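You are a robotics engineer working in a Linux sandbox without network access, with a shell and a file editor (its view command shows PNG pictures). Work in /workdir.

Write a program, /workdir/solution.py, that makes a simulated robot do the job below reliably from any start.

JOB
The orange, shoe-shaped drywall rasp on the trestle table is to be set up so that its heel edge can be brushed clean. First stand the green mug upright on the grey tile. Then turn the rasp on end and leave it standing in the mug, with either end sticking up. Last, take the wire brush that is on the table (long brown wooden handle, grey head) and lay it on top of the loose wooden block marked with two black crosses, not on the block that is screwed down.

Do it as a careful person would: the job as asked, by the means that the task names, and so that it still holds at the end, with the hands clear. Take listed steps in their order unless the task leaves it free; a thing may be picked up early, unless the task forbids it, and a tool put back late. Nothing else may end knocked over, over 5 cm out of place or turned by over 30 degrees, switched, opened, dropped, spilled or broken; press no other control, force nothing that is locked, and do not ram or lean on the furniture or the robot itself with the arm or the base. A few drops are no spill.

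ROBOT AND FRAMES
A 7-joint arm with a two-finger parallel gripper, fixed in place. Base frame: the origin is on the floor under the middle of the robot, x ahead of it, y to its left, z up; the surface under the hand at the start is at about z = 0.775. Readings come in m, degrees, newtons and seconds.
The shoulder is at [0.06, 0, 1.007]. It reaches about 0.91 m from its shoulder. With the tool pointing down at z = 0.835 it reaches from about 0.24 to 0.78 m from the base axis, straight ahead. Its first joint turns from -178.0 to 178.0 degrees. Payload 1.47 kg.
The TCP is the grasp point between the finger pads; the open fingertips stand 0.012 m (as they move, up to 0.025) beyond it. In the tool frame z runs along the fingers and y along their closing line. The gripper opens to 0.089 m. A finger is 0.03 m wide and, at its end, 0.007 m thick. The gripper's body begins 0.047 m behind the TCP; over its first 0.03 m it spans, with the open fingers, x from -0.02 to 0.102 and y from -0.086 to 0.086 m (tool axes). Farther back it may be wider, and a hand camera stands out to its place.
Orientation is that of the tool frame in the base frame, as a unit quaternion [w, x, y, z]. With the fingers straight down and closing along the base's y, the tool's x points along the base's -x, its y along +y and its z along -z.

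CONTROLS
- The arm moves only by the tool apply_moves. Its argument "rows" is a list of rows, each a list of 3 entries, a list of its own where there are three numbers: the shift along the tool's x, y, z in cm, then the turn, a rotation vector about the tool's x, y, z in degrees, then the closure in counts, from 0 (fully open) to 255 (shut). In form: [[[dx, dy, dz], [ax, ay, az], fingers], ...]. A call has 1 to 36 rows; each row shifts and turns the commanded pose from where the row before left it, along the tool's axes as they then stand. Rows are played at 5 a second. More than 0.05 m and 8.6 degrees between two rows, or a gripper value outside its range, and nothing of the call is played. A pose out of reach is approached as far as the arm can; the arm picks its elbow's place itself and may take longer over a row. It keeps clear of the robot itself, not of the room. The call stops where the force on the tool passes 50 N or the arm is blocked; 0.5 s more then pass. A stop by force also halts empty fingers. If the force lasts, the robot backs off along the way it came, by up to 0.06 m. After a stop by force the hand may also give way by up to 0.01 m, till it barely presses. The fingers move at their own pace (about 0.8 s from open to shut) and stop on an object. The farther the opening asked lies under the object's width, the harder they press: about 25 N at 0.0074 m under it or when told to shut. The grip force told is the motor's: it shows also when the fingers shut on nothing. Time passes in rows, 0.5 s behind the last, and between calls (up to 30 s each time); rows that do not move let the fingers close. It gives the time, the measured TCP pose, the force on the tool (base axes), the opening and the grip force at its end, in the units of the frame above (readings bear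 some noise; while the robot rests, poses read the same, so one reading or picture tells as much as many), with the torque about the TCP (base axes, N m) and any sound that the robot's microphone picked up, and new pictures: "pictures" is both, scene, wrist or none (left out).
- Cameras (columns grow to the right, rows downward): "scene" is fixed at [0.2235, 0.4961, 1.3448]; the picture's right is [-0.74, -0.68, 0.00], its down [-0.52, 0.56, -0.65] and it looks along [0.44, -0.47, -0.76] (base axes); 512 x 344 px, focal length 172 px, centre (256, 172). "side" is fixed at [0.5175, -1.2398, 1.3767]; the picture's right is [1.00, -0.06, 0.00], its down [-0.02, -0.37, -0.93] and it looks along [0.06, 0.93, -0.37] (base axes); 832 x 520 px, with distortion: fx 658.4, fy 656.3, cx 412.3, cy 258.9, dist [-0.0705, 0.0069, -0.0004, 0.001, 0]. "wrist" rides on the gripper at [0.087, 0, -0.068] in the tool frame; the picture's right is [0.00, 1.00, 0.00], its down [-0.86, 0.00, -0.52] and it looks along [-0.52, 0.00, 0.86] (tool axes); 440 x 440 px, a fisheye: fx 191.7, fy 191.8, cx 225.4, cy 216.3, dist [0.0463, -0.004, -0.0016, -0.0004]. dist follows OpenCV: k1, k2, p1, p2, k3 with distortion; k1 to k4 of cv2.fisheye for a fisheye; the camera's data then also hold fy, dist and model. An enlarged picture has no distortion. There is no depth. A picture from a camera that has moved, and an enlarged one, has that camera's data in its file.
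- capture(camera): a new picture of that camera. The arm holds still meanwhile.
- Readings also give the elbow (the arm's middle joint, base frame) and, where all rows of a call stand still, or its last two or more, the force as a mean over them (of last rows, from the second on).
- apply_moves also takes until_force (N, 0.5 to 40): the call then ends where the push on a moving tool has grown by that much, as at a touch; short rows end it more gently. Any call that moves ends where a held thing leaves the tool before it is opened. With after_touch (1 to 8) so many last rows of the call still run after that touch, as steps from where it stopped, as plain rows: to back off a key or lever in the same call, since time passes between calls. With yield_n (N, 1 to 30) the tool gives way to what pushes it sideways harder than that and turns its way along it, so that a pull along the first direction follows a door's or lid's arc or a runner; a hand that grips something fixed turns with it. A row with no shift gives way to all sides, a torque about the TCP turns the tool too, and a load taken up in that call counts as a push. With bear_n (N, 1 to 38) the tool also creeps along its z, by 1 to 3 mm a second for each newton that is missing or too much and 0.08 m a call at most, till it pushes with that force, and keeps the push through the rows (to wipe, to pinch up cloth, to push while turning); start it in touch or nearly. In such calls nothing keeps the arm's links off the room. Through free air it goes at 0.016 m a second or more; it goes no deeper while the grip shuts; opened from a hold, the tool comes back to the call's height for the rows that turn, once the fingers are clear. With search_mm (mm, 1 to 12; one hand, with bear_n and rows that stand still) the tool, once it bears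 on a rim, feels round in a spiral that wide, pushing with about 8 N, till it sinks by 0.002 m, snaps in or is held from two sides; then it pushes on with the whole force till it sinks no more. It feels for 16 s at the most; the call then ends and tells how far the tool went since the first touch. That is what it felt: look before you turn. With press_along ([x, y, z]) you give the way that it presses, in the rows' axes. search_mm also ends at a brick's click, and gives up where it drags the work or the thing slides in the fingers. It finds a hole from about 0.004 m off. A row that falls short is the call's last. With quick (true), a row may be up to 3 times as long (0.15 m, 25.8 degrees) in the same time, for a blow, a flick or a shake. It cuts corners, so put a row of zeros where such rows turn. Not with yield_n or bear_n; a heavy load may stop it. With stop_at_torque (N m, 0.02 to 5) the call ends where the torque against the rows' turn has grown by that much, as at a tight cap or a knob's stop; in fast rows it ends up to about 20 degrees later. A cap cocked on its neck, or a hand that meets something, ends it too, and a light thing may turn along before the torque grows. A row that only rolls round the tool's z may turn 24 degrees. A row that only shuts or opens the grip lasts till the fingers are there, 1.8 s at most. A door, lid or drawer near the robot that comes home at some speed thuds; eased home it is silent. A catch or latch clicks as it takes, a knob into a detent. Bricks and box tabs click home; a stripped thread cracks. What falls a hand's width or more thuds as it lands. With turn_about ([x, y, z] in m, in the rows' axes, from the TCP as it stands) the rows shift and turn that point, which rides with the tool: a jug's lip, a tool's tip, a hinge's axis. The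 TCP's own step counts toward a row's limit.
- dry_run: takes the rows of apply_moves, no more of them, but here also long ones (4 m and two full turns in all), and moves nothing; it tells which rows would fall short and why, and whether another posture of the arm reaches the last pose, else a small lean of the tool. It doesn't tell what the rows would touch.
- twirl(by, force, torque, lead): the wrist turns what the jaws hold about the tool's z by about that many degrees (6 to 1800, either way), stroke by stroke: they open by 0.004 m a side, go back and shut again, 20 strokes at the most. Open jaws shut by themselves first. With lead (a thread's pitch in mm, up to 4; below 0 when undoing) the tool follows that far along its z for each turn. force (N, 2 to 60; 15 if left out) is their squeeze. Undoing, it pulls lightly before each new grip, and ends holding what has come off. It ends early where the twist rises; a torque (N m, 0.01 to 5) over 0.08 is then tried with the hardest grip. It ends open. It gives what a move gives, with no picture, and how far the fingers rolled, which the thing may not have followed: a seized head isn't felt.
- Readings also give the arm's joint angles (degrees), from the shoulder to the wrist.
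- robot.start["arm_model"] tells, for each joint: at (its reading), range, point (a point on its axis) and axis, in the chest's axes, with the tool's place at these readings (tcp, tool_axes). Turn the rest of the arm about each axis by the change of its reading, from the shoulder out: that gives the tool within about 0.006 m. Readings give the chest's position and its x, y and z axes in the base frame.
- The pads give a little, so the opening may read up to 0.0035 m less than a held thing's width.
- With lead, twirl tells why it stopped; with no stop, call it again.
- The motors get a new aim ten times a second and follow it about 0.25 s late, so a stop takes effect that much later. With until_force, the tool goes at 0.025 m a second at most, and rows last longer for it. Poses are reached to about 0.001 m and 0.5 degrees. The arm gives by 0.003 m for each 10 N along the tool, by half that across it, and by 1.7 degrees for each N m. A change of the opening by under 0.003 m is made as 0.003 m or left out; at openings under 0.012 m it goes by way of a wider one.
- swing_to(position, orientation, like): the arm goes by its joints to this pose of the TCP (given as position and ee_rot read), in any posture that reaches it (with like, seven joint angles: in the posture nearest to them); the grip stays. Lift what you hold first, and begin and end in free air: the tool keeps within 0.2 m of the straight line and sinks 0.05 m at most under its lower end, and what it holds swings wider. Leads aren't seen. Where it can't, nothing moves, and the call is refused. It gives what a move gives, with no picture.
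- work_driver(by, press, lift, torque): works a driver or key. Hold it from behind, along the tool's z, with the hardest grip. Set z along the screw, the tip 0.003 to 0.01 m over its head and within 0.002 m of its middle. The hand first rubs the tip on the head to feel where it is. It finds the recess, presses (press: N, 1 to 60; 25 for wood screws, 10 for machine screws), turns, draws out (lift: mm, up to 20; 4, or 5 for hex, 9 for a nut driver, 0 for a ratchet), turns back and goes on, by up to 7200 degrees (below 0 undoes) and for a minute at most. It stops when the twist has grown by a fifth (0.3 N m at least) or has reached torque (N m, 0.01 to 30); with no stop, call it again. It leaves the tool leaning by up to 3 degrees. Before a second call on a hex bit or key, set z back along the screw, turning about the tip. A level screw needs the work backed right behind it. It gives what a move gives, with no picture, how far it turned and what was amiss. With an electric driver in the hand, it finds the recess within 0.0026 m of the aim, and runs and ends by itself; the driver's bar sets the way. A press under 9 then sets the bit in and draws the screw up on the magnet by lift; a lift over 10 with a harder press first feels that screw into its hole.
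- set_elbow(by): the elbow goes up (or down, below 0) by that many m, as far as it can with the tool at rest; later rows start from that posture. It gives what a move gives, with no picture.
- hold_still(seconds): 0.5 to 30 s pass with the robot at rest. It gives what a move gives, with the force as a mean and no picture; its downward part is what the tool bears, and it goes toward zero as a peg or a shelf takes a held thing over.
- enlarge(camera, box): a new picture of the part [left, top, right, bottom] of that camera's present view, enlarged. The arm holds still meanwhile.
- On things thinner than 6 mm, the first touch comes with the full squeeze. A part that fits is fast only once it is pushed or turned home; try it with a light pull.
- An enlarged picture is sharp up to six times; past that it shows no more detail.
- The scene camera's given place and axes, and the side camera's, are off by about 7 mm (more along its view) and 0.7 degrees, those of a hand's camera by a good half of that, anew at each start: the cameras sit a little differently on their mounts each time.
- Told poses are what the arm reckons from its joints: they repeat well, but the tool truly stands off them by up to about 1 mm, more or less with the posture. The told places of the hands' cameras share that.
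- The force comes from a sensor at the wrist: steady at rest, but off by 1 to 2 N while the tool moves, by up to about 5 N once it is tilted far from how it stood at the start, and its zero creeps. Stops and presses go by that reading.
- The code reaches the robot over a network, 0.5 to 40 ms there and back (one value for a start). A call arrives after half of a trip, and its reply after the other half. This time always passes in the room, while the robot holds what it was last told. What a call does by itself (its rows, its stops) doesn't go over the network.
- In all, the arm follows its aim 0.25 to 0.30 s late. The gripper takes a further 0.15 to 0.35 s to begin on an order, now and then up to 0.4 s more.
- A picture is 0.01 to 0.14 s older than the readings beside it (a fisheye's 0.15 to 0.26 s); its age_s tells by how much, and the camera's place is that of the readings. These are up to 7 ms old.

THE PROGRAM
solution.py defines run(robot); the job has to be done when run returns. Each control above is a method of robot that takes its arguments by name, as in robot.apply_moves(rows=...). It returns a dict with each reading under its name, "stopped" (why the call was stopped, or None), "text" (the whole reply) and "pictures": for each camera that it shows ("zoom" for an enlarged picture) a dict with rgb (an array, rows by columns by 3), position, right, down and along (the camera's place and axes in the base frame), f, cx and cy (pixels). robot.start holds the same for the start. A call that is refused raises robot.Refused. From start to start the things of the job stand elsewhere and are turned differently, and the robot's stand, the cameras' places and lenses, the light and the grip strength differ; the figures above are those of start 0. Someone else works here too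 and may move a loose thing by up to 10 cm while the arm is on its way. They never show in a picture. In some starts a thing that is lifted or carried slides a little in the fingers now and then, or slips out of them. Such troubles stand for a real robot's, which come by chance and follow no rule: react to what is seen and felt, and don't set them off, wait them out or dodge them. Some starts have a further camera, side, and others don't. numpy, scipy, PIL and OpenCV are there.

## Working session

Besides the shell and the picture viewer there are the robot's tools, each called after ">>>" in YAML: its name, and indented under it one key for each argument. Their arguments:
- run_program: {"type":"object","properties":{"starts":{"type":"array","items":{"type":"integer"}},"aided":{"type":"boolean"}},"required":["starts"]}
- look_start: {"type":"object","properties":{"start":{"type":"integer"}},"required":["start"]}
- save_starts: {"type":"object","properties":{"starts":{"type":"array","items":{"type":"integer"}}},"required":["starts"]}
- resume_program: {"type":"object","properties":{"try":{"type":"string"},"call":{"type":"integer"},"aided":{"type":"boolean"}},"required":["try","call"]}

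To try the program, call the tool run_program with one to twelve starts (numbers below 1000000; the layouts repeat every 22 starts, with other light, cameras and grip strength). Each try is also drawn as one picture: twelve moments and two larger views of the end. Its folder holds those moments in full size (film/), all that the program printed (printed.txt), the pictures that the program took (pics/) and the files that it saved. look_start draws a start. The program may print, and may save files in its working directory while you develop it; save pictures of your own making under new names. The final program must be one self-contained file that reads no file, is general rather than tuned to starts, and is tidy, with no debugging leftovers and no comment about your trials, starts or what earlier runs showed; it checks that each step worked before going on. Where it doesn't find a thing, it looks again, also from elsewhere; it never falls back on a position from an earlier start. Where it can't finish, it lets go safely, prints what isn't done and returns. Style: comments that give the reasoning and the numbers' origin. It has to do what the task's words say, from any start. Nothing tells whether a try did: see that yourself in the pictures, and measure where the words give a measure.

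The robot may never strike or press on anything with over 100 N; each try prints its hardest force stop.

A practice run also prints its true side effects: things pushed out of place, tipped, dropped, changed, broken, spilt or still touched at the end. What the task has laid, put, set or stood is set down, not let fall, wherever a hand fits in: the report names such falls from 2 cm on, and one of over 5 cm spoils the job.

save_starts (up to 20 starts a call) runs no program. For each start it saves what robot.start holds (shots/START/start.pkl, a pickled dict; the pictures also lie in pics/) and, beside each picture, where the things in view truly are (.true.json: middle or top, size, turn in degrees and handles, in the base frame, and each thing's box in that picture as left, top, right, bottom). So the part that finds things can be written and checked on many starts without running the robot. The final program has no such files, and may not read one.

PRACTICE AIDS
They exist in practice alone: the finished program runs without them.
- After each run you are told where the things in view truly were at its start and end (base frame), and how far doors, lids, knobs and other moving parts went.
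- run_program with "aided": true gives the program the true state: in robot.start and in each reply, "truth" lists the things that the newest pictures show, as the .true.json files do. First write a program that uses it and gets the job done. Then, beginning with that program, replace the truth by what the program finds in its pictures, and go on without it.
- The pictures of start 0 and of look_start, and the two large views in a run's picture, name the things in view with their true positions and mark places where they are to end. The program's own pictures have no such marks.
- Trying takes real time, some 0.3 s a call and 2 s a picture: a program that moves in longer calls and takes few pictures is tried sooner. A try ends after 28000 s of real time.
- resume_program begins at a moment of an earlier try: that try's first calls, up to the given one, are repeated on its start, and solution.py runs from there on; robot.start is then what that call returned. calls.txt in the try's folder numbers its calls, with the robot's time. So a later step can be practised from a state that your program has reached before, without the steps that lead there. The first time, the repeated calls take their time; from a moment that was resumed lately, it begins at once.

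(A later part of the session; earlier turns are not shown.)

```bash
cd /workdir && cat src/60_job.py
```

```text
# ----------------------------------------------------------------- handling

TIGHT = 1.0     # taken off the merit of a pose at which a touch is to be feared


def pose_of(frame, near):
    """The pose of a tool frame, with the heading on the same turn as a nearby pose's."""
    heading, roll, pitch = Rotation.from_matrix(frame.R * [1, -1, -1]).as_euler("ZXY", degrees=True)
    return np.array([*frame.p, near[3] + wrap(heading - near[3]), -pitch, roll])


def poses_for(frames, held):
    """The poses of the tool that bring a held thing into each of the frames."""
    tools = [frame * held.inverse() for frame in frames]
    return np.array([pose_of(tool, [0, 0, 0, bearing(tool.p)]) for tool in tools])


def off_radial(poses):
    return np.abs(poses[:, 3] - bearing(poses))


def ease(poses, room, opening, load=None):
    """The merit of each pose: the room that it leaves to the neighbours and to the
    edge of reach (also 6 cm higher up). More than 15 mm and 30 mm counts no further."""
    fingers, rest = hand_points(opening)
    gap = np.minimum(room(placed(fingers, poses)).min(1), room(placed(rest, poses)).min(1) - 0.006)
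    if load is not None:
        gap = np.minimum(gap, room(placed(load, poses)).min(1) - 0.003)
    reach = np.minimum(spare_reach(poses), spare_reach(shifted(poses, 0.06 * UP)))
    merits = np.minimum(gap, 0.015) + 0.3 * np.minimum(reach, 0.03) - TIGHT * (gap < 0.001)
    return np.where(reach > 0.003, merits, -np.inf)


def grasp_across(thing, frame, along, way, lean, lift):
    """The pose that has the pads on a lying thing at a place along it, heading up (way 1) or down
    (-1) its length, with their lowest corner a lift over its underside; and the width there."""
    level = Frame.level(*frame.p, frame.yaw)
    cloud = level.inverse()(frame(thing.cloud))
    part = cloud[np.abs(cloud[:, 0] - along) < 0.016]
    low, high = part.min(0), part.max(0)
    place = level([along, (low[1] + high[1]) / 2, low[2] + lift])
    pose = make_pose(place, frame.yaw + 90 - 90 * way, lean, point=(0, 0, 0.010))
    pose[2] += place[2] - tool_frame(pose)([-0.015, 0, fingertip(high[1] - low[1])])[2]
    return pose, high[1] - low[1]


class Hold:
    """A thing in the fingers: its frame in the tool's, the opening on it, and the pose that took it."""

    def __init__(self, thing, frame, width, taken_at):
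        self.thing, self.frame, self.width, self.taken_at = thing, frame, width, taken_at

    def points(self):
        return self.frame(self.thing.cloud)

    def centre(self):
        """Closing squares a thing to the pads, unless it is round, and centres it between them."""
        if self.thing is MUG:
            self.frame.p[1] = 0
            return
        across = self.frame.R[:, np.abs(self.frame.R[1]).argmax()]
        square = Rotation.align_vectors([[0, np.sign(across[1]), 0]], [across])[0]
        self.frame = Frame([0, 0, 0], square.as_matrix()) * self.frame
        points = self.points()
        gripped = points[np.abs((points - [0, 0, 0.010]) @ self.frame.R[:, 0]) < 0.016, 1]
        self.frame.p[1] -= (gripped.min() + gripped.max()) / 2


class Handler(Bench):
    """Picks things up and sets them down."""

    def __init__(self, robot):
        super().__init__(robot)
        self.balked = []        # poses on the way down to which the hand touched something

    def choose(self, poses, merits, hover, least=-3 * TIGHT):
        """The index of the best pose that the arm can get to from above."""
        for pose in self.balked:
            gaps = np.abs(poses - pose)
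            merits = merits - TIGHT * ((gaps[:, :3].sum(1) < 0.015) & (gaps[:, 3:].sum(1) < 12))
        for _ in range(20):
            best = merits.argmax()
            if merits[best] < least:
                break
            note("choose", poses[best], merits[best])
            if self.arm.can_follow(self.route(shifted(poses[best], hover * UP)) + [poses[best]]):
                return best
            merits = np.where(np.abs(poses[:, 3:] - poses[best, 3:]).sum(1) < 1, -np.inf, merits)
        raise NoRoom("no pose with room for the hand is within reach")

    def rise(self, height):
        self.arm.move(shifted(self.arm.pose, height * UP), step=0.015)

    def pick(self, thing, grasp, width, opening):
        """Takes a thing, looking again 6 cm above it and once more before the fingers close."""
        self.arm.set_opening(opening)
        self.travel(shifted(grasp, 0.06 * UP))
        before = self.places[thing]
        frame = self.spot(thing, self.look(), before.p, 0.05)
        if not frame or apart(frame, before, thing) > 0.02:
            raise Setback(f"the {thing.name} is no longer where it was")
        turn = wrap(frame.yaw - before.yaw, thing.period) if thing.period > 1 else 0
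        grasp = pose_of(Frame.level(*frame.p, turn) * Frame(-before.p) * tool_frame(grasp), grasp)
        try:
            if not self.arm.move(shifted(grasp, 0.06 * UP), grasp, step=0.005, until_force=3):
                self.balked.append(grasp)
                raise Setback(f"a finger touched something beside the {thing.name}")
            close_by = self.spot(thing, self.look(), frame.p, 0.03)
            if not close_by or apart(close_by, frame, thing) > 0.015:
                raise Setback(f"the {thing.name} is not between the fingers")
            held = self.arm.tool.inverse() * frame
            self.arm.set_opening(width - 0.012)     # over 7.4 mm under the width: the full 25 N
            note("grip", width, self.arm.reply)
            if abs(self.arm.opening - width) > 0.007:
                self.balked.append(grasp)
                raise Setback(f"the fingers closed to {self.arm.opening:.3f} m on the {thing.name}")
        except Setback:
            self.arm.set_opening(opening)
            self.rise(0.06)
            raise
        self.load = Hold(thing, held, self.arm.opening, grasp)
        self.load.centre()
        del self.places[thing]
        self.rise(0.035)
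        self.check_load()

    def aim(self, target, plan, hover):
        """Brings the load over the pose that a plan gives for the target, and sees that this is still there."""
        vouched = False
        for _ in range(4):
            aimed_at = self.places[target]
            pose = plan(aimed_at)
            self.travel(shifted(pose, hover * UP))
            frame = self.spot(target, self.look(), aimed_at.p)
            if apart(frame, aimed_at, target) < 0.012 if frame else vouched:
                self.places[target] = aimed_at      # the look from above was the more exact one
                return pose
            # It has moved, or the load hides it: a look from above tells which.
            vouched = apart(self.study(target), aimed_at, target) < 0.012
        raise Setback(f"the {target.name} does not stay put")

    def set_down(self, pose, opening):
        """Lowers the load till it bears, and lets go if that is at about the height of the pose."""
        above = self.arm.pose[2] - pose[2]
        touched = not (self.arm.move(shifted(pose, above * UP), shifted(pose, 0.008 * UP), step=0.005, until_force=3)
                       and self.arm.move(shifted(pose, -0.020 * UP), step=0.002, until_force=3))
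        self.check_load()
        note("touch", touched, self.arm.pose - pose, self.arm.reply)
        if not touched or self.arm.pose[2] - pose[2] > 0.02:
            self.balked.append(pose)
            self.arm.move(shifted(pose, above * UP), step=0.015)
            raise Setback(f"the {self.load.thing.name} did not come to bear at the right height")
        self.release(opening)

    def release(self, opening):
        thing, frame = self.load.thing, self.arm.tool * self.load.frame
        self.places[thing] = thing.lying(frame, self.base_under(thing, frame.p))
        self.leads[thing], self.load = [frame.p], None
        self.arm.set_opening(min(opening, OPEN))
        self.arm.move(shifted(self.arm.pose, 0.06 * unit(UP - self.arm.tool.R[:, 2])), step=0.015)

    def put_back(self):
        """Sets a load down where it was taken."""
        if self.load:
            self.travel(shifted(self.load.taken_at, 0.04 * UP))
            self.arm.move(shifted(self.load.taken_at, -0.010 * UP), step=0.003, until_force=3)
            self.check_load()
            self.release(self.load.width + 0.014)


# ---------------------------------------------------------------------- job

class Job(Handler):
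    """The three steps, each with the test of whether it is done."""

    def known(self, thing):
        return self.places.get(thing) or self.study(thing)

    def inset(self, thing, support, point=(0, 0, 0)):
        """How far within the edges of a support a point of a thing was last seen."""
        if thing not in self.places or support not in self.places:
            return -np.inf
        local = self.places[support].inverse()(self.places[thing](point))
        return np.min(support.solids[0].max(0)[:2] - np.abs(local[:2]))

    # -- the mug

    def mug_stands(self):
        return self.inset(MUG, TILE) > MUG_RADIUS

    def stand_mug(self):
        self.known(RASP)
        self.known(TILE)
        mug = self.study(MUG)
        if self.mug_stands():
            return
        # Across the top 35 mm of the body, clear of the handle; the lean keeps the camera over the rim.
        grasps = np.array([make_pose(mug.p + (MUG_HEIGHT - 0.020) * UP, bearing(mug.p) + turn, 15)
                           for turn in range(-80, 81, 10)])
        room = Room(self.relief, self.solids(MUG) + [mug(MUG.solids[1])], mug.p)
        merits = ease(grasps, room, OPEN) - 3e-5 * off_radial(grasps)
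        self.pick(MUG, grasps[self.choose(grasps, merits, 0.06)], 2 * MUG_RADIUS, OPEN)
        self.set_down(self.aim(TILE, self.plan_mug, 0.04), OPEN)
        self.find(MUG)

    def plan_mug(self, tile):
        """On the tile's middle; a little aside, with the handle away, where the rasp lies close."""
        away = tile.p - self.known(RASP).p
        spot = tile.p + TILE_HEIGHT * UP + unit(away) * np.clip(0.22 - radius(away), 0, 0.015)
        stands = [Frame.level(*spot, yaw) for yaw in range(0, 360, 10)]
        poses = poses_for(stands, self.load.frame)
        merits = ease(poses, Room(self.relief, self.solids(TILE), spot), OPEN, self.load.points())
        merits += 0.002 * np.array([stand.R[:, 0] @ unit(away) for stand in stands]) - 5e-5 * off_radial(poses)
        return poses[self.choose(poses, merits, 0.04)]

    # -- the rasp

    def rasp_stands(self):
        return STOOD_RASP in self.places

    def stand_rasp(self):
        self.study(RASP)
        try:
            # 53 mm of the rasp stay above the rim: the pads, 30 mm wide, have to fit on these.
            self.pick_rasp((0.046, 0.042, 0.051), -TIGHT / 2)
        except NoRoom:
            self.shift_rasp()
            return
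        self.set_down(self.aim(MUG, self.plan_rasp, MUG_HEIGHT - MUG_FLOOR + 0.02), 0.07)
        del self.places[RASP]
        self.places[STOOD_RASP] = self.places[MUG]
        self.inspect_mug()

    def pick_rasp(self, setbacks, least):
        """Takes the rasp at one of these distances behind its middle, the first being the best.
        The pads stay 4 mm above the sole: it is wider than the hump, and they would swivel on its edge."""
        rasp = self.places[RASP]
        options = lattice((1, -1), setbacks, range(15, 50, 5), (0.012, 0.022))
        grasps, widths = map(np.array, zip(*[grasp_across(RASP, rasp, -way * back, way, lean, 0.008)
                                             for way, back, lean, _ in options]))
        _, back, lean, slack = options.T
        room, merits = Room(self.relief, self.solids(RASP), rasp.p), np.zeros(len(options))
        for spare in set(slack):
            merits[slack == spare] = ease(grasps[slack == spare], room, widths.max() + spare) + 0.1 * spare
        merits -= 1e-4 * np.abs(lean - 32) + 0.1 * np.abs(back - setbacks[0]) + 2e-5 * off_radial(grasps)
        best = self.choose(grasps, merits, 0.06, least)
        self.pick(RASP, grasps[best], widths[best], widths[best] + slack[best])

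    def shift_rasp(self):
        """Where the fingers can't get at an end, moves the rasp to the nearest open stretch of table."""
        rasp = self.places[RASP]
        self.pick_rasp((0, -0.03, -0.015, 0.015, 0.03), -3 * TIGHT)
        shifts = lattice(*[np.arange(-0.16, 0.161, 0.02)] * 2, (-20, 20, 160, 200))
        spots = rasp.p[:2] + shifts[:, :2]
        beds = [RASP.lying(Frame.level(*spot, 0, bearing(spot) + turn - rasp.yaw) * Frame([0, 0, 0], rasp.R), TABLE)
                for spot, turn in zip(spots, shifts[:, 2])]
        poses = poses_for(beds, self.load.frame)
        # The berth leaves room for the open fingers beside both ends.
        berth = lattice(np.linspace(-0.08, 0.08, 17), np.linspace(-0.04, 0.04, 9), [0])
        berths = np.array([Frame.level(*bed.p[:2], TABLE, bed.yaw)(berth) for bed in beds])
        free = self.relief.known[self.relief.grid.index(berths)].all(1) & (self.relief.past_edge(berths).max(1) < -0.02)
        poses, berths, shifts = (array[free & (off_radial(poses) < 90)] for array in (poses, berths, shifts))
        if not len(poses):
            raise NoRoom("no open stretch of table for the rasp")
        room = Room(self.relief, self.solids(), rasp.p)
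        merits = ease(poses, room, 0.07, self.load.points()) + room(berths).min(1).clip(max=0.01) - 0.03 * radius(shifts)
        pose = poses[self.choose(poses, merits, 0.03)]
        self.travel(shifted(pose, 0.03 * UP))
        self.set_down(pose, 0.065)

    def plan_rasp(self, mug):
        """On end on the mug's floor, with the end that is away from the fingers down. The hand
        then lies nearly level; it comes from the side, where reach is least of a strain."""
        down = np.sign(self.load.frame.R[0, 0])
        on_end = Frame([0, 0, 0], [[0, 0, down], [0, 1, 0], [-down, 0, 0]]) * Frame([-down * RASP.size, 0, -0.021])
        poses = poses_for([Frame.level(*mug.p + MUG_FLOOR * UP, yaw) * on_end for yaw in range(0, 360, 10)], self.load.frame)
        room = Room(self.relief, self.solids(MUG) + [mug(MUG.solids[1])], mug.p)
        merits = ease(poses, room, 0.07) - 1e-4 * np.abs(off_radial(poses) - 100)
        merits[spare_reach(shifted(poses, 0.11 * UP)) < 0.01] = -np.inf
        merits -= 2e-5 * np.abs(poses[:, 3] - self.arm.pose[3])
        return poses[self.choose(poses, merits, 0.11)]

    def inspect_mug(self):
        """The rasp is twice as long as the bore is wide: if it shows within the rim, it stands."""
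        mug = self.find(MUG)
        mouth = mug(np.vstack([disc(r, MUG_HEIGHT) for r in (0.008, 0.016, 0.024, 0.032)]))
        orange = share(self.look_from(mug.p, 0.34), mouth, is_orange)
        note("orange", orange)
        if orange < 0.06:
            del self.places[STOOD_RASP]
            self.fallen.add(RASP)
            raise Setback("the rasp does not show in the mug")
        self.places[STOOD_RASP] = mug

    # -- the brush

    def brush_lies(self):
        return self.inset(BRUSH, BLOCK, (BRUSH_BALANCE, 0, 0)) > 0.008

    def lay_brush(self):
        block = self.study(BLOCK)
        brush = self.study(BRUSH)
        if self.brush_lies():
            return
        # Near the balance point, with the pads' corner 3 mm over the table: the handle is only 12 mm thick.
        options = lattice((1, -1), np.arange(-0.045, 0.02, 0.015), (25, 32, 39, 46))
        grasps, widths = map(np.array, zip(*[grasp_across(BRUSH, brush, BRUSH_BALANCE + way * along, way, lean, 0.003)
                                             for way, along, lean in options]))
        merits = ease(grasps, Room(self.relief, self.solids(BRUSH), brush.p), 0.046)
        merits -= 5e-5 * off_radial(grasps) + 0.1 * np.abs(options[:, 1]) + 1e-4 * options[:, 2]
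        # The grip has to suit the laying too, at the edge of reach.
        room, beds = Room(self.relief, self.solids(BLOCK), block.p), self.brush_beds(block, brush)
        for n in np.flatnonzero(merits > -np.inf):
            merits[n] += self.brush_layings(*beds, tool_frame(grasps[n]).inverse() * brush, room)[1].max()
        best = self.choose(grasps, merits, 0.06)
        self.pick(BRUSH, grasps[best], widths[best], 0.046)
        self.set_down(self.aim(BLOCK, self.plan_brush, 0.05), 0.042)
        self.find(BRUSH)

    def brush_beds(self, block, brush):
        """Frames for the brush on the block, the same side up as it is, and their merits: its middle
        and its balance point well inside the top, its ends short of the wall behind the table."""
        rest = BRUSH.lying(Frame([0, 0, 0], Frame.level(0, 0, 0, -brush.yaw).R @ brush.R), 0)
        options = lattice(np.linspace(-0.048, 0.048, 9), (-0.02, 0, 0.02), range(0, 360, 10))
        beds = [Frame.level(x, y, BLOCK_HEIGHT, yaw) * rest for x, y, yaw in options]
        points = np.array([bed(np.outer([0, BRUSH_BALANCE, -BRUSH.size, BRUSH.size], [1, 0, 0])) for bed in beds])
        insets = np.min([BLOCK_LENGTH / 2, BLOCK_WIDTH / 2] - np.abs(points[:, :2, :2]), axis=(1, 2))
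        merits = 0.3 * insets - 0.1 * radius(points[:, 0]) - self.relief.past_edge(block(points[:, 2:])).max(1).clip(0)
        return [block * bed for bed, inset in zip(beds, insets) if inset > 0.018], merits[insets > 0.018]

    def brush_layings(self, beds, merits, held, room):
        poses = poses_for(beds, held)
        near = (spare_reach(poses) > 0) & (off_radial(poses) < 100)
        merits = np.where(near, merits, -np.inf)
        if near.any():
            merits[near] += ease(poses[near], room, 0.042, held(BRUSH.cloud))
        return poses, merits

    def plan_brush(self, block):
        beds = self.brush_beds(block, tool_frame(self.load.taken_at) * self.load.frame)
        poses, merits = self.brush_layings(*beds, self.load.frame, Room(self.relief, self.solids(BLOCK), block.p))
        return poses[self.choose(poses, merits, 0.05)]

    # -- the whole

    def left_to_do(self):
        steps = [(self.mug_stands, self.stand_mug, "stand the mug on the tile"),
                 (self.rasp_stands, self.stand_rasp, "stand the rasp in the mug"),
                 (self.brush_lies, self.lay_brush, "lay the brush on the marked block")]
        return [(step, words) for done, step, words in steps if not done()]

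    def work(self):
        """Does the first step that isn't done, again and again; the last look is at the finished job."""
        for _ in range(14):
            try:
                self.put_back()
                if self.arm.twisted or not self.leads:
                    self.straighten_arm()
                if not self.leads:
                    self.survey()
                if self.left_to_do():
                    self.left_to_do()[0][0]()
                    continue
                self.inspect_mug()
                if not self.left_to_do():
                    return
            except Setback as setback:
                print(f"Trying again: {setback}.")


BRUSH_BALANCE = 0.02


def run(robot):
    job = Job(robot)
    try:
        job.work()
    except (Failure, robot.Refused) as reason:
        print(f"Giving up: {reason}.")
    job.put_back()
    for _, words in job.left_to_do():
        print(f"Not done: {words}.")
```

```bash
cd /workdir && cat src/10_geometry.py src/20_view.py src/25_outline.py
```

```text
import copy
import itertools

import cv2
import numpy as np
from scipy import ndimage
from scipy.optimize import least_squares
from scipy.spatial import ConvexHull
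from scipy.spatial.transform import Rotation

# ------------------------------------------------------------------ figures
# Metres, degrees and newtons throughout.

# From the robot's description.
TABLE = 0.775                               # height of the table top
SHOULDER = np.array([0.06, 0.0, 1.007])
CAMERA = np.array([0.087, 0.0, -0.068])     # hand camera, tool frame
OPEN = 0.0887                               # widest opening
PLUMB = 31.0        # the camera is pitched by this: at such a lean it looks straight down

# From the arm's model: the wrist lies this far behind the TCP and beside the
# tool's axis, and gets this far from the shoulder.
WRIST_BACK, WRIST_ASIDE, WRIST_REACH = 0.2466, 0.0763, 0.649

# Sizes of the things, measured in enlarged pictures.
MUG_RADIUS, MUG_HEIGHT, MUG_BORE, MUG_FLOOR = 0.039, 0.095, 0.0345, 0.008
TILE_SIDE, TILE_HEIGHT = 0.150, 0.009
RASP_LENGTH, RASP_WIDTH, RASP_HEIGHT = 0.140, 0.042, 0.046
BRUSH_LENGTH, BRUSH_WIDTH, BRUSH_HEIGHT, HANDLE_HEIGHT = 0.260, 0.022, 0.026, 0.012
BLOCK_LENGTH, BLOCK_WIDTH, BLOCK_HEIGHT = 0.160, 0.089, 0.038
CROSS_SPACING = 0.080

UP = np.array([0.0, 0.0, 1.0])


# ----------------------------------------------------------------- geometry

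def unit(v):
    return v / (np.linalg.norm(v, axis=-1, keepdims=True) + 1e-12)


def wrap(angle, period=360.0):
    return (angle + period / 2) % period - period / 2


def towards(angle):
    """Level unit vector(s) of a compass angle."""
    a = np.radians(angle)
    return np.stack([np.cos(a), np.sin(a), 0 * a], -1)


def bearing(v):
    v = np.asarray(v)
    return np.degrees(np.arctan2(v[..., 1], v[..., 0]))


def radius(v):
    v = np.asarray(v)
    return np.hypot(v[..., 0], v[..., 1])


def lattice(*axes):
    """All combinations of the axes' values, one per row."""
    return np.stack(np.meshgrid(*axes, indexing="ij"), -1).reshape(-1, len(axes)).astype(float)


def spread_points(parts, spacing):
    """Points all through convex parts, about a spacing apart."""
    cloud = np.vstack([np.linspace(corner, part, 24).reshape(-1, 3) for part in parts for corner in part])
    _, first = np.unique(np.rint(cloud / spacing), axis=0, return_index=True)
    return np.unique(np.vstack([cloud[first], *parts]), axis=0)


class Frame:
    """A rigid placement: origin p and axes R (columns)."""

    def __init__(self, p, R=np.eye(3)):
        self.p, self.R = np.array(p, float), np.array(R, float)

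    @staticmethod
    def level(x, y, z, yaw):
        return Frame([x, y, z], Rotation.from_euler("z", yaw, degrees=True).as_matrix())

    def __call__(self, points):
        return np.asarray(points) @ self.R.T + self.p

    def __mul__(self, other):
        return Frame(self(other.p), self.R @ other.R)

    def inverse(self):
        return Frame(-self.p @ self.R, self.R.T)

    def nudged(self, twist):
        """Shifted by twist[:3] and turned about its origin by twist[3:] (radians)."""
        return Frame(self.p + twist[:3], Rotation.from_rotvec(twist[3:]).as_matrix() @ self.R)

    @property
    def yaw(self):
        return float(bearing(self.R[:, 0]))


# A pose of the tool is [x, y, z, heading, lean, roll]. With lean and roll zero
# the fingers point down and the camera is on the side of the heading; lean
# swings the fingers towards the heading, roll swings them to its left.

def tool_axes(pose):
    pose = np.asarray(pose, float)
    angles = pose[..., [3, 5, 4]] * [1, 1, -1]
    return Rotation.from_euler("ZXY", angles, degrees=True).as_matrix() * [1, -1, -1]


def tool_frame(pose):
    return Frame(pose[:3], tool_axes(pose))


def make_pose(place, heading, lean, roll=0.0, point=(0.0, 0.0, 0.0)):
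    """The pose that brings a point of the tool frame to a place. The heading is
    taken within half a turn of straight out, which is the range of the last joint."""
    out = bearing(place)
    pose = np.array([*place, out + wrap(heading - out), lean, roll], float)
    pose[:3] -= tool_axes(pose) @ point
    return pose


def shifted(pose, by):
    return pose + np.r_[by, 0.0, 0.0, 0.0]


def between(way, step, turn):
    """Poses along a list of waypoints, no more than step and turn apart."""
    poses = [way[0]]
    for a, b in zip(way, way[1:]):
        n = int(np.ceil(max(np.linalg.norm((b - a)[:3]) / step, np.abs((b - a)[3:]).sum() / turn, 1)))
        poses += [a + (b - a) * (i + 1) / n for i in range(n)]
    return np.array(poses)


def wrist_places(poses):
    """Where the wrist stands when it is turned towards the shoulder, as it is at long reach."""
    z = tool_axes(poses)[..., 2]
    hub = poses[..., :3] - WRIST_BACK * z
    home = SHOULDER - hub
    return hub + WRIST_ASIDE * unit(home - z * np.sum(home * z, -1, keepdims=True))


def spare_reach(poses):
    return WRIST_REACH - np.linalg.norm(wrist_places(poses) - SHOULDER, axis=-1)


# ----------------------------------------------------------------- pictures

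class Grid:
    """A level raster: cell [i, j] lies at origin + (i, j) * cell."""

    def __init__(self, low, high, cell):
        self.origin, self.cell = np.array(low[:2], float), cell
        self.shape = tuple(np.ceil((np.array(high[:2]) - self.origin) / cell).astype(int) + 1)

    @staticmethod
    def around(place, half, cell):
        return Grid(np.asarray(place[:2]) - half, np.asarray(place[:2]) + half, cell)

    def points(self, z):
        xy = np.moveaxis(np.indices(self.shape), 0, -1) * self.cell + self.origin
        return np.dstack([xy, np.broadcast_to(z, self.shape)]).astype(np.float32)

    def place(self, index, z):
        return np.r_[self.origin + np.asarray(index) * self.cell, z]

    def index(self, points):
        ij = np.rint((np.asarray(points)[..., :2] - self.origin) / self.cell).astype(int)
        return np.clip(ij[..., 0], 0, self.shape[0] - 1), np.clip(ij[..., 1], 0, self.shape[1] - 1)


def fingertip(opening):
    """How far the tips stand beyond the TCP: they ride on 55 mm links, from
    12 mm when open to 25 mm when nearly shut."""
    return np.sqrt(0.055 ** 2 - (opening / 2 - 0.009) ** 2) - 0.030


def hand_parts(opening):
    """The hand as convex parts (corner points, tool frame), measured in side views."""
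    tip, y = fingertip(opening), opening / 2

    def slab(*sections):
        return np.vstack([lattice(xs, ys, [z]) for xs, ys, z in sections])

    parts = []
    for side in (-1, 1):
        mirror = [1, side, 1]
        wide, narrow = (-0.015, 0.016), (-0.008, 0.008)
        parts += [slab((wide, (y, y + 0.007), tip), (wide, (y, y + 0.007), tip - 0.012)) * mirror,
                  slab((wide, (y, y + 0.011), tip - 0.012), (wide, (y, y + 0.018), tip - 0.050)) * mirror,
                  slab(((-0.015, 0.020), (y + 0.004, y + 0.020), tip - 0.045),
                       (narrow, (0.03, y + 0.044), tip - 0.076), (narrow, (0.02, 0.053), -0.095)) * mirror]
    body = slab(((-0.020, 0.024), (-0.052, 0.052), -0.047), ((-0.038, 0.036), (-0.052, 0.052), -0.065),
                ((-0.038, 0.036), (-0.052, 0.052), -0.145))
    rear_box = slab(*[((-0.058, -0.034), (-0.018, 0.018), z) for z in (-0.078, -0.122)])
    camera = slab(((0.072, 0.098), (-0.016, 0.016), -0.058), ((0.080, 0.108), (-0.016, 0.016), -0.085),
                  ((0.030, 0.040), (-0.008, 0.008), -0.125))
    return parts + [body, rear_box, camera]


def white_of(picture):
    """The colour cast, from the gripper's white body at the foot of the hand camera's picture."""
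    rows, columns = picture["rgb"].shape[:2]
    body = picture["rgb"][int(0.87 * rows):int(0.95 * rows), int(0.35 * columns):int(0.65 * columns)]
    white = np.median(body.reshape(-1, 3), axis=0)
    return white / white[1]


def tints(rgb):
    """Log brightness, and the log ratios of red and of blue to green. The two
    ratios hardly change between light and shade. They measure about:
    table 0.1, -0.15; tile and brush head 0, -0.03; brush handle 0.21, -0.17;
    blocks 0.14, -0.26; rasp 0.66, -0.64; mug -0.5, -0.55."""
    logs = np.log(rgb + 4)
    return np.stack([logs.mean(-1), logs[..., 0] - logs[..., 1], logs[..., 2] - logs[..., 1]], -1)


def is_table(_, red, blue):
    return (red > 0.03) & (blue < -0.08)


def is_green(_, red, blue):
    return (red < -0.06) & (blue < -0.08)


def is_orange(_, red, blue):
    return (red > 0.4) & (blue < -0.3)


def outline(corners, eye, spacing):
    """Points along the silhouette of a convex part, and its outward normals there."""
    rays = corners - eye
    ahead = unit(unit(rays).mean(0))
    across = np.linalg.svd(ahead[None])[2][1:]
    flat = (rays @ across.T) / np.maximum(rays @ ahead, 1e-3)[:, None]
    ring = corners[cv2.convexHull(flat.astype(np.float32), returnPoints=False)[:, 0]]
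    edges = np.roll(ring, -1, axis=0) - ring
    # Edges are weighed by how long they look, not by how long they are.
    ends = np.r_[0, np.cumsum(np.linalg.norm(np.cross(edges, unit(ring + edges / 2 - eye)), axis=1))]
    along = np.interp(np.arange(spacing / 2, ends[-1], spacing), ends, np.arange(len(ends)))
    index = along.astype(int)
    points = ring[index] + edges[index] * (along - index)[:, None]
    normals = unit(np.cross(edges[index], points - eye))
    return points, normals * np.sign(np.sum(normals * (points - corners.mean(0)), 1))[:, None]


class View:
    """One picture of the hand's fisheye camera."""

    def __init__(self, picture, tool, opening, white, correction=None):
        self.focal = np.array([picture["f"], picture["fy"]], np.float32)
        self.middle = np.array([picture["cx"], picture["cy"]], np.float32) - 0.5
        self.dist = picture["dist"]
        self.told = Frame(picture["position"], np.array([picture[k] for k in ("right", "down", "along")]).T)
        self.camera, self.tool = self.told * correction if correction else self.told, tool
        self.tints = tints(cv2.GaussianBlur(picture["rgb"] / white.astype(np.float32), (0, 0), 0.6))
        # Clear is where the picture shows the room: not the lens's dark rim and not the hand,
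        # which may show 14 pixels off while the camera's true place is unknown.
        rows, columns = np.indices(self.tints.shape[:2])
        self.clear = np.float32(np.hypot(columns - self.middle[0], rows - self.middle[1]) < 213)
        self.hide([tool(part) for part in hand_parts(opening)[:-2]], 3 if correction else 14)

    def covered(self, corners):
        """1 where the picture shows a convex part."""
        ring = self.project(outline(corners, self.camera.p, 0.002)[0])
        return cv2.fillPoly(np.zeros(self.tints.shape[:2], np.uint8), [np.int32(np.rint(ring))], 1)

    def hide(self, parts, margin):
        round_brush = cv2.getStructuringElement(cv2.MORPH_ELLIPSE, (2 * margin + 1,) * 2)
        self.clear = self.clear * (cv2.dilate(sum(self.covered(part) for part in parts), round_brush) == 0)

    def project(self, points):
        local = (np.asarray(points, np.float32) - self.camera.p.astype(np.float32)) @ self.camera.R.astype(np.float32)
        xy, z = local[..., :2], local[..., 2:]
        off = np.hypot(xy[..., :1], xy[..., 1:]) + 1e-9
        angle = np.arctan2(off, z)
        square = angle * angle
        k1, k2, k3, k4 = (float(k) for k in self.dist)
        bent = angle * (1 + square * (k1 + square * (k2 + square * (k3 + square * k4))))
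        return xy * (bent / off) * self.focal + self.middle

    @staticmethod
    def pick(image, pixels):
        """Values of an image at an array (rows by columns by 2) of pixel places."""
        return cv2.remap(image, np.ascontiguousarray(pixels, np.float32), None, cv2.INTER_LINEAR)

    def sample(self, points):
        """Tints at an array (rows by columns by 3) of points, and where they are in clear view."""
        pixels = self.project(points)
        return self.pick(self.tints, pixels), self.pick(self.clear, pixels) > 0.99


# ----------------------------------------------------------------- outlines

def edge_profiles(parts, frame, view, span):
    """Across each point of the parts' outlines, from -span to span pixels in
    half-pixel steps: how much the picture looks like that part's edge (0 to 1).

    A part is (corners, contrast). The contrast weighs the step in tints from
    outside to inside, so that a clear edge gives about 1."""
    steps = np.arange(-span - 2, span + 2.1, 0.5)
    eye = view.camera.p
    for corners, contrast in parts:
        corners = frame(corners)
        points, normals = outline(corners, eye, 3 * np.linalg.norm(corners.mean(0) - eye) / view.focal[0])
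        if len(points):
            pixel = np.linalg.norm(points - eye, axis=1) / view.focal[0]
            tint, clear = view.sample(points[:, None] + (normals * pixel[:, None])[:, None] * steps[:, None])
            # The step is taken over 4 pixels, and averaged across and along the edge against the grain.
            shade = ndimage.uniform_filter1d(tint @ contrast, 3, axis=1)
            step = np.tanh(shade[:, :-8] - shade[:, 8:]) * (clear[:, :-8] & clear[:, 8:])
            step = ndimage.uniform_filter1d(step, 5 if len(points) > 12 else 1, axis=0, mode="wrap").clip(0)
            shown = clear[:, len(steps) // 2]
            yield points[shown], (normals / pixel[:, None])[shown], step[shown]


def fit_outline(parts, frame, views, freedom, rounds=3):
    """Moves a frame till its parts' outlines lie on the pictures' edges.

    Each row of freedom is a twist (see Frame.nudged) that may be added or taken
    away; the search narrows threefold each round. Returns the frame, the share
    of the outline that lies on an edge, and the length of outline seen (pixels)."""
    support, seen = 0.0, 0
    for n in range(rounds):
        twists = lattice(*[np.linspace(-1, 1, 9)] * len(freedom)) @ freedom / 3 ** n
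        span = max(24 // 2 ** n, 4)
        found = [row for view in views for row in edge_profiles(parts, frame, view, span)]
        seen = 3 * sum(len(row[0]) for row in found)
        if seen < 30:
            return frame, 0.0, seen
        points, normals, profiles = (np.concatenate(column) for column in zip(*found))
        moves = 2 * twists @ np.c_[normals, np.cross(points - frame.p, normals)].T
        # The edges are widened to the search's step, so that none falls between two trials.
        soft = ndimage.gaussian_filter1d(profiles, max(np.abs(moves).mean() / 4, 1.0), axis=1)
        where = np.clip(moves + 2 * span, 0, 4 * span)
        rows = np.broadcast_to(np.arange(len(points), dtype=float), where.shape)
        best = View.pick(soft, np.dstack([where, rows])).mean(1).argmax()
        frame = frame.nudged(twists[best])
        support = float(np.mean(profiles[np.arange(len(points)), np.rint(where[best]).astype(int)] > 0.3))
    return frame, support, seen
```

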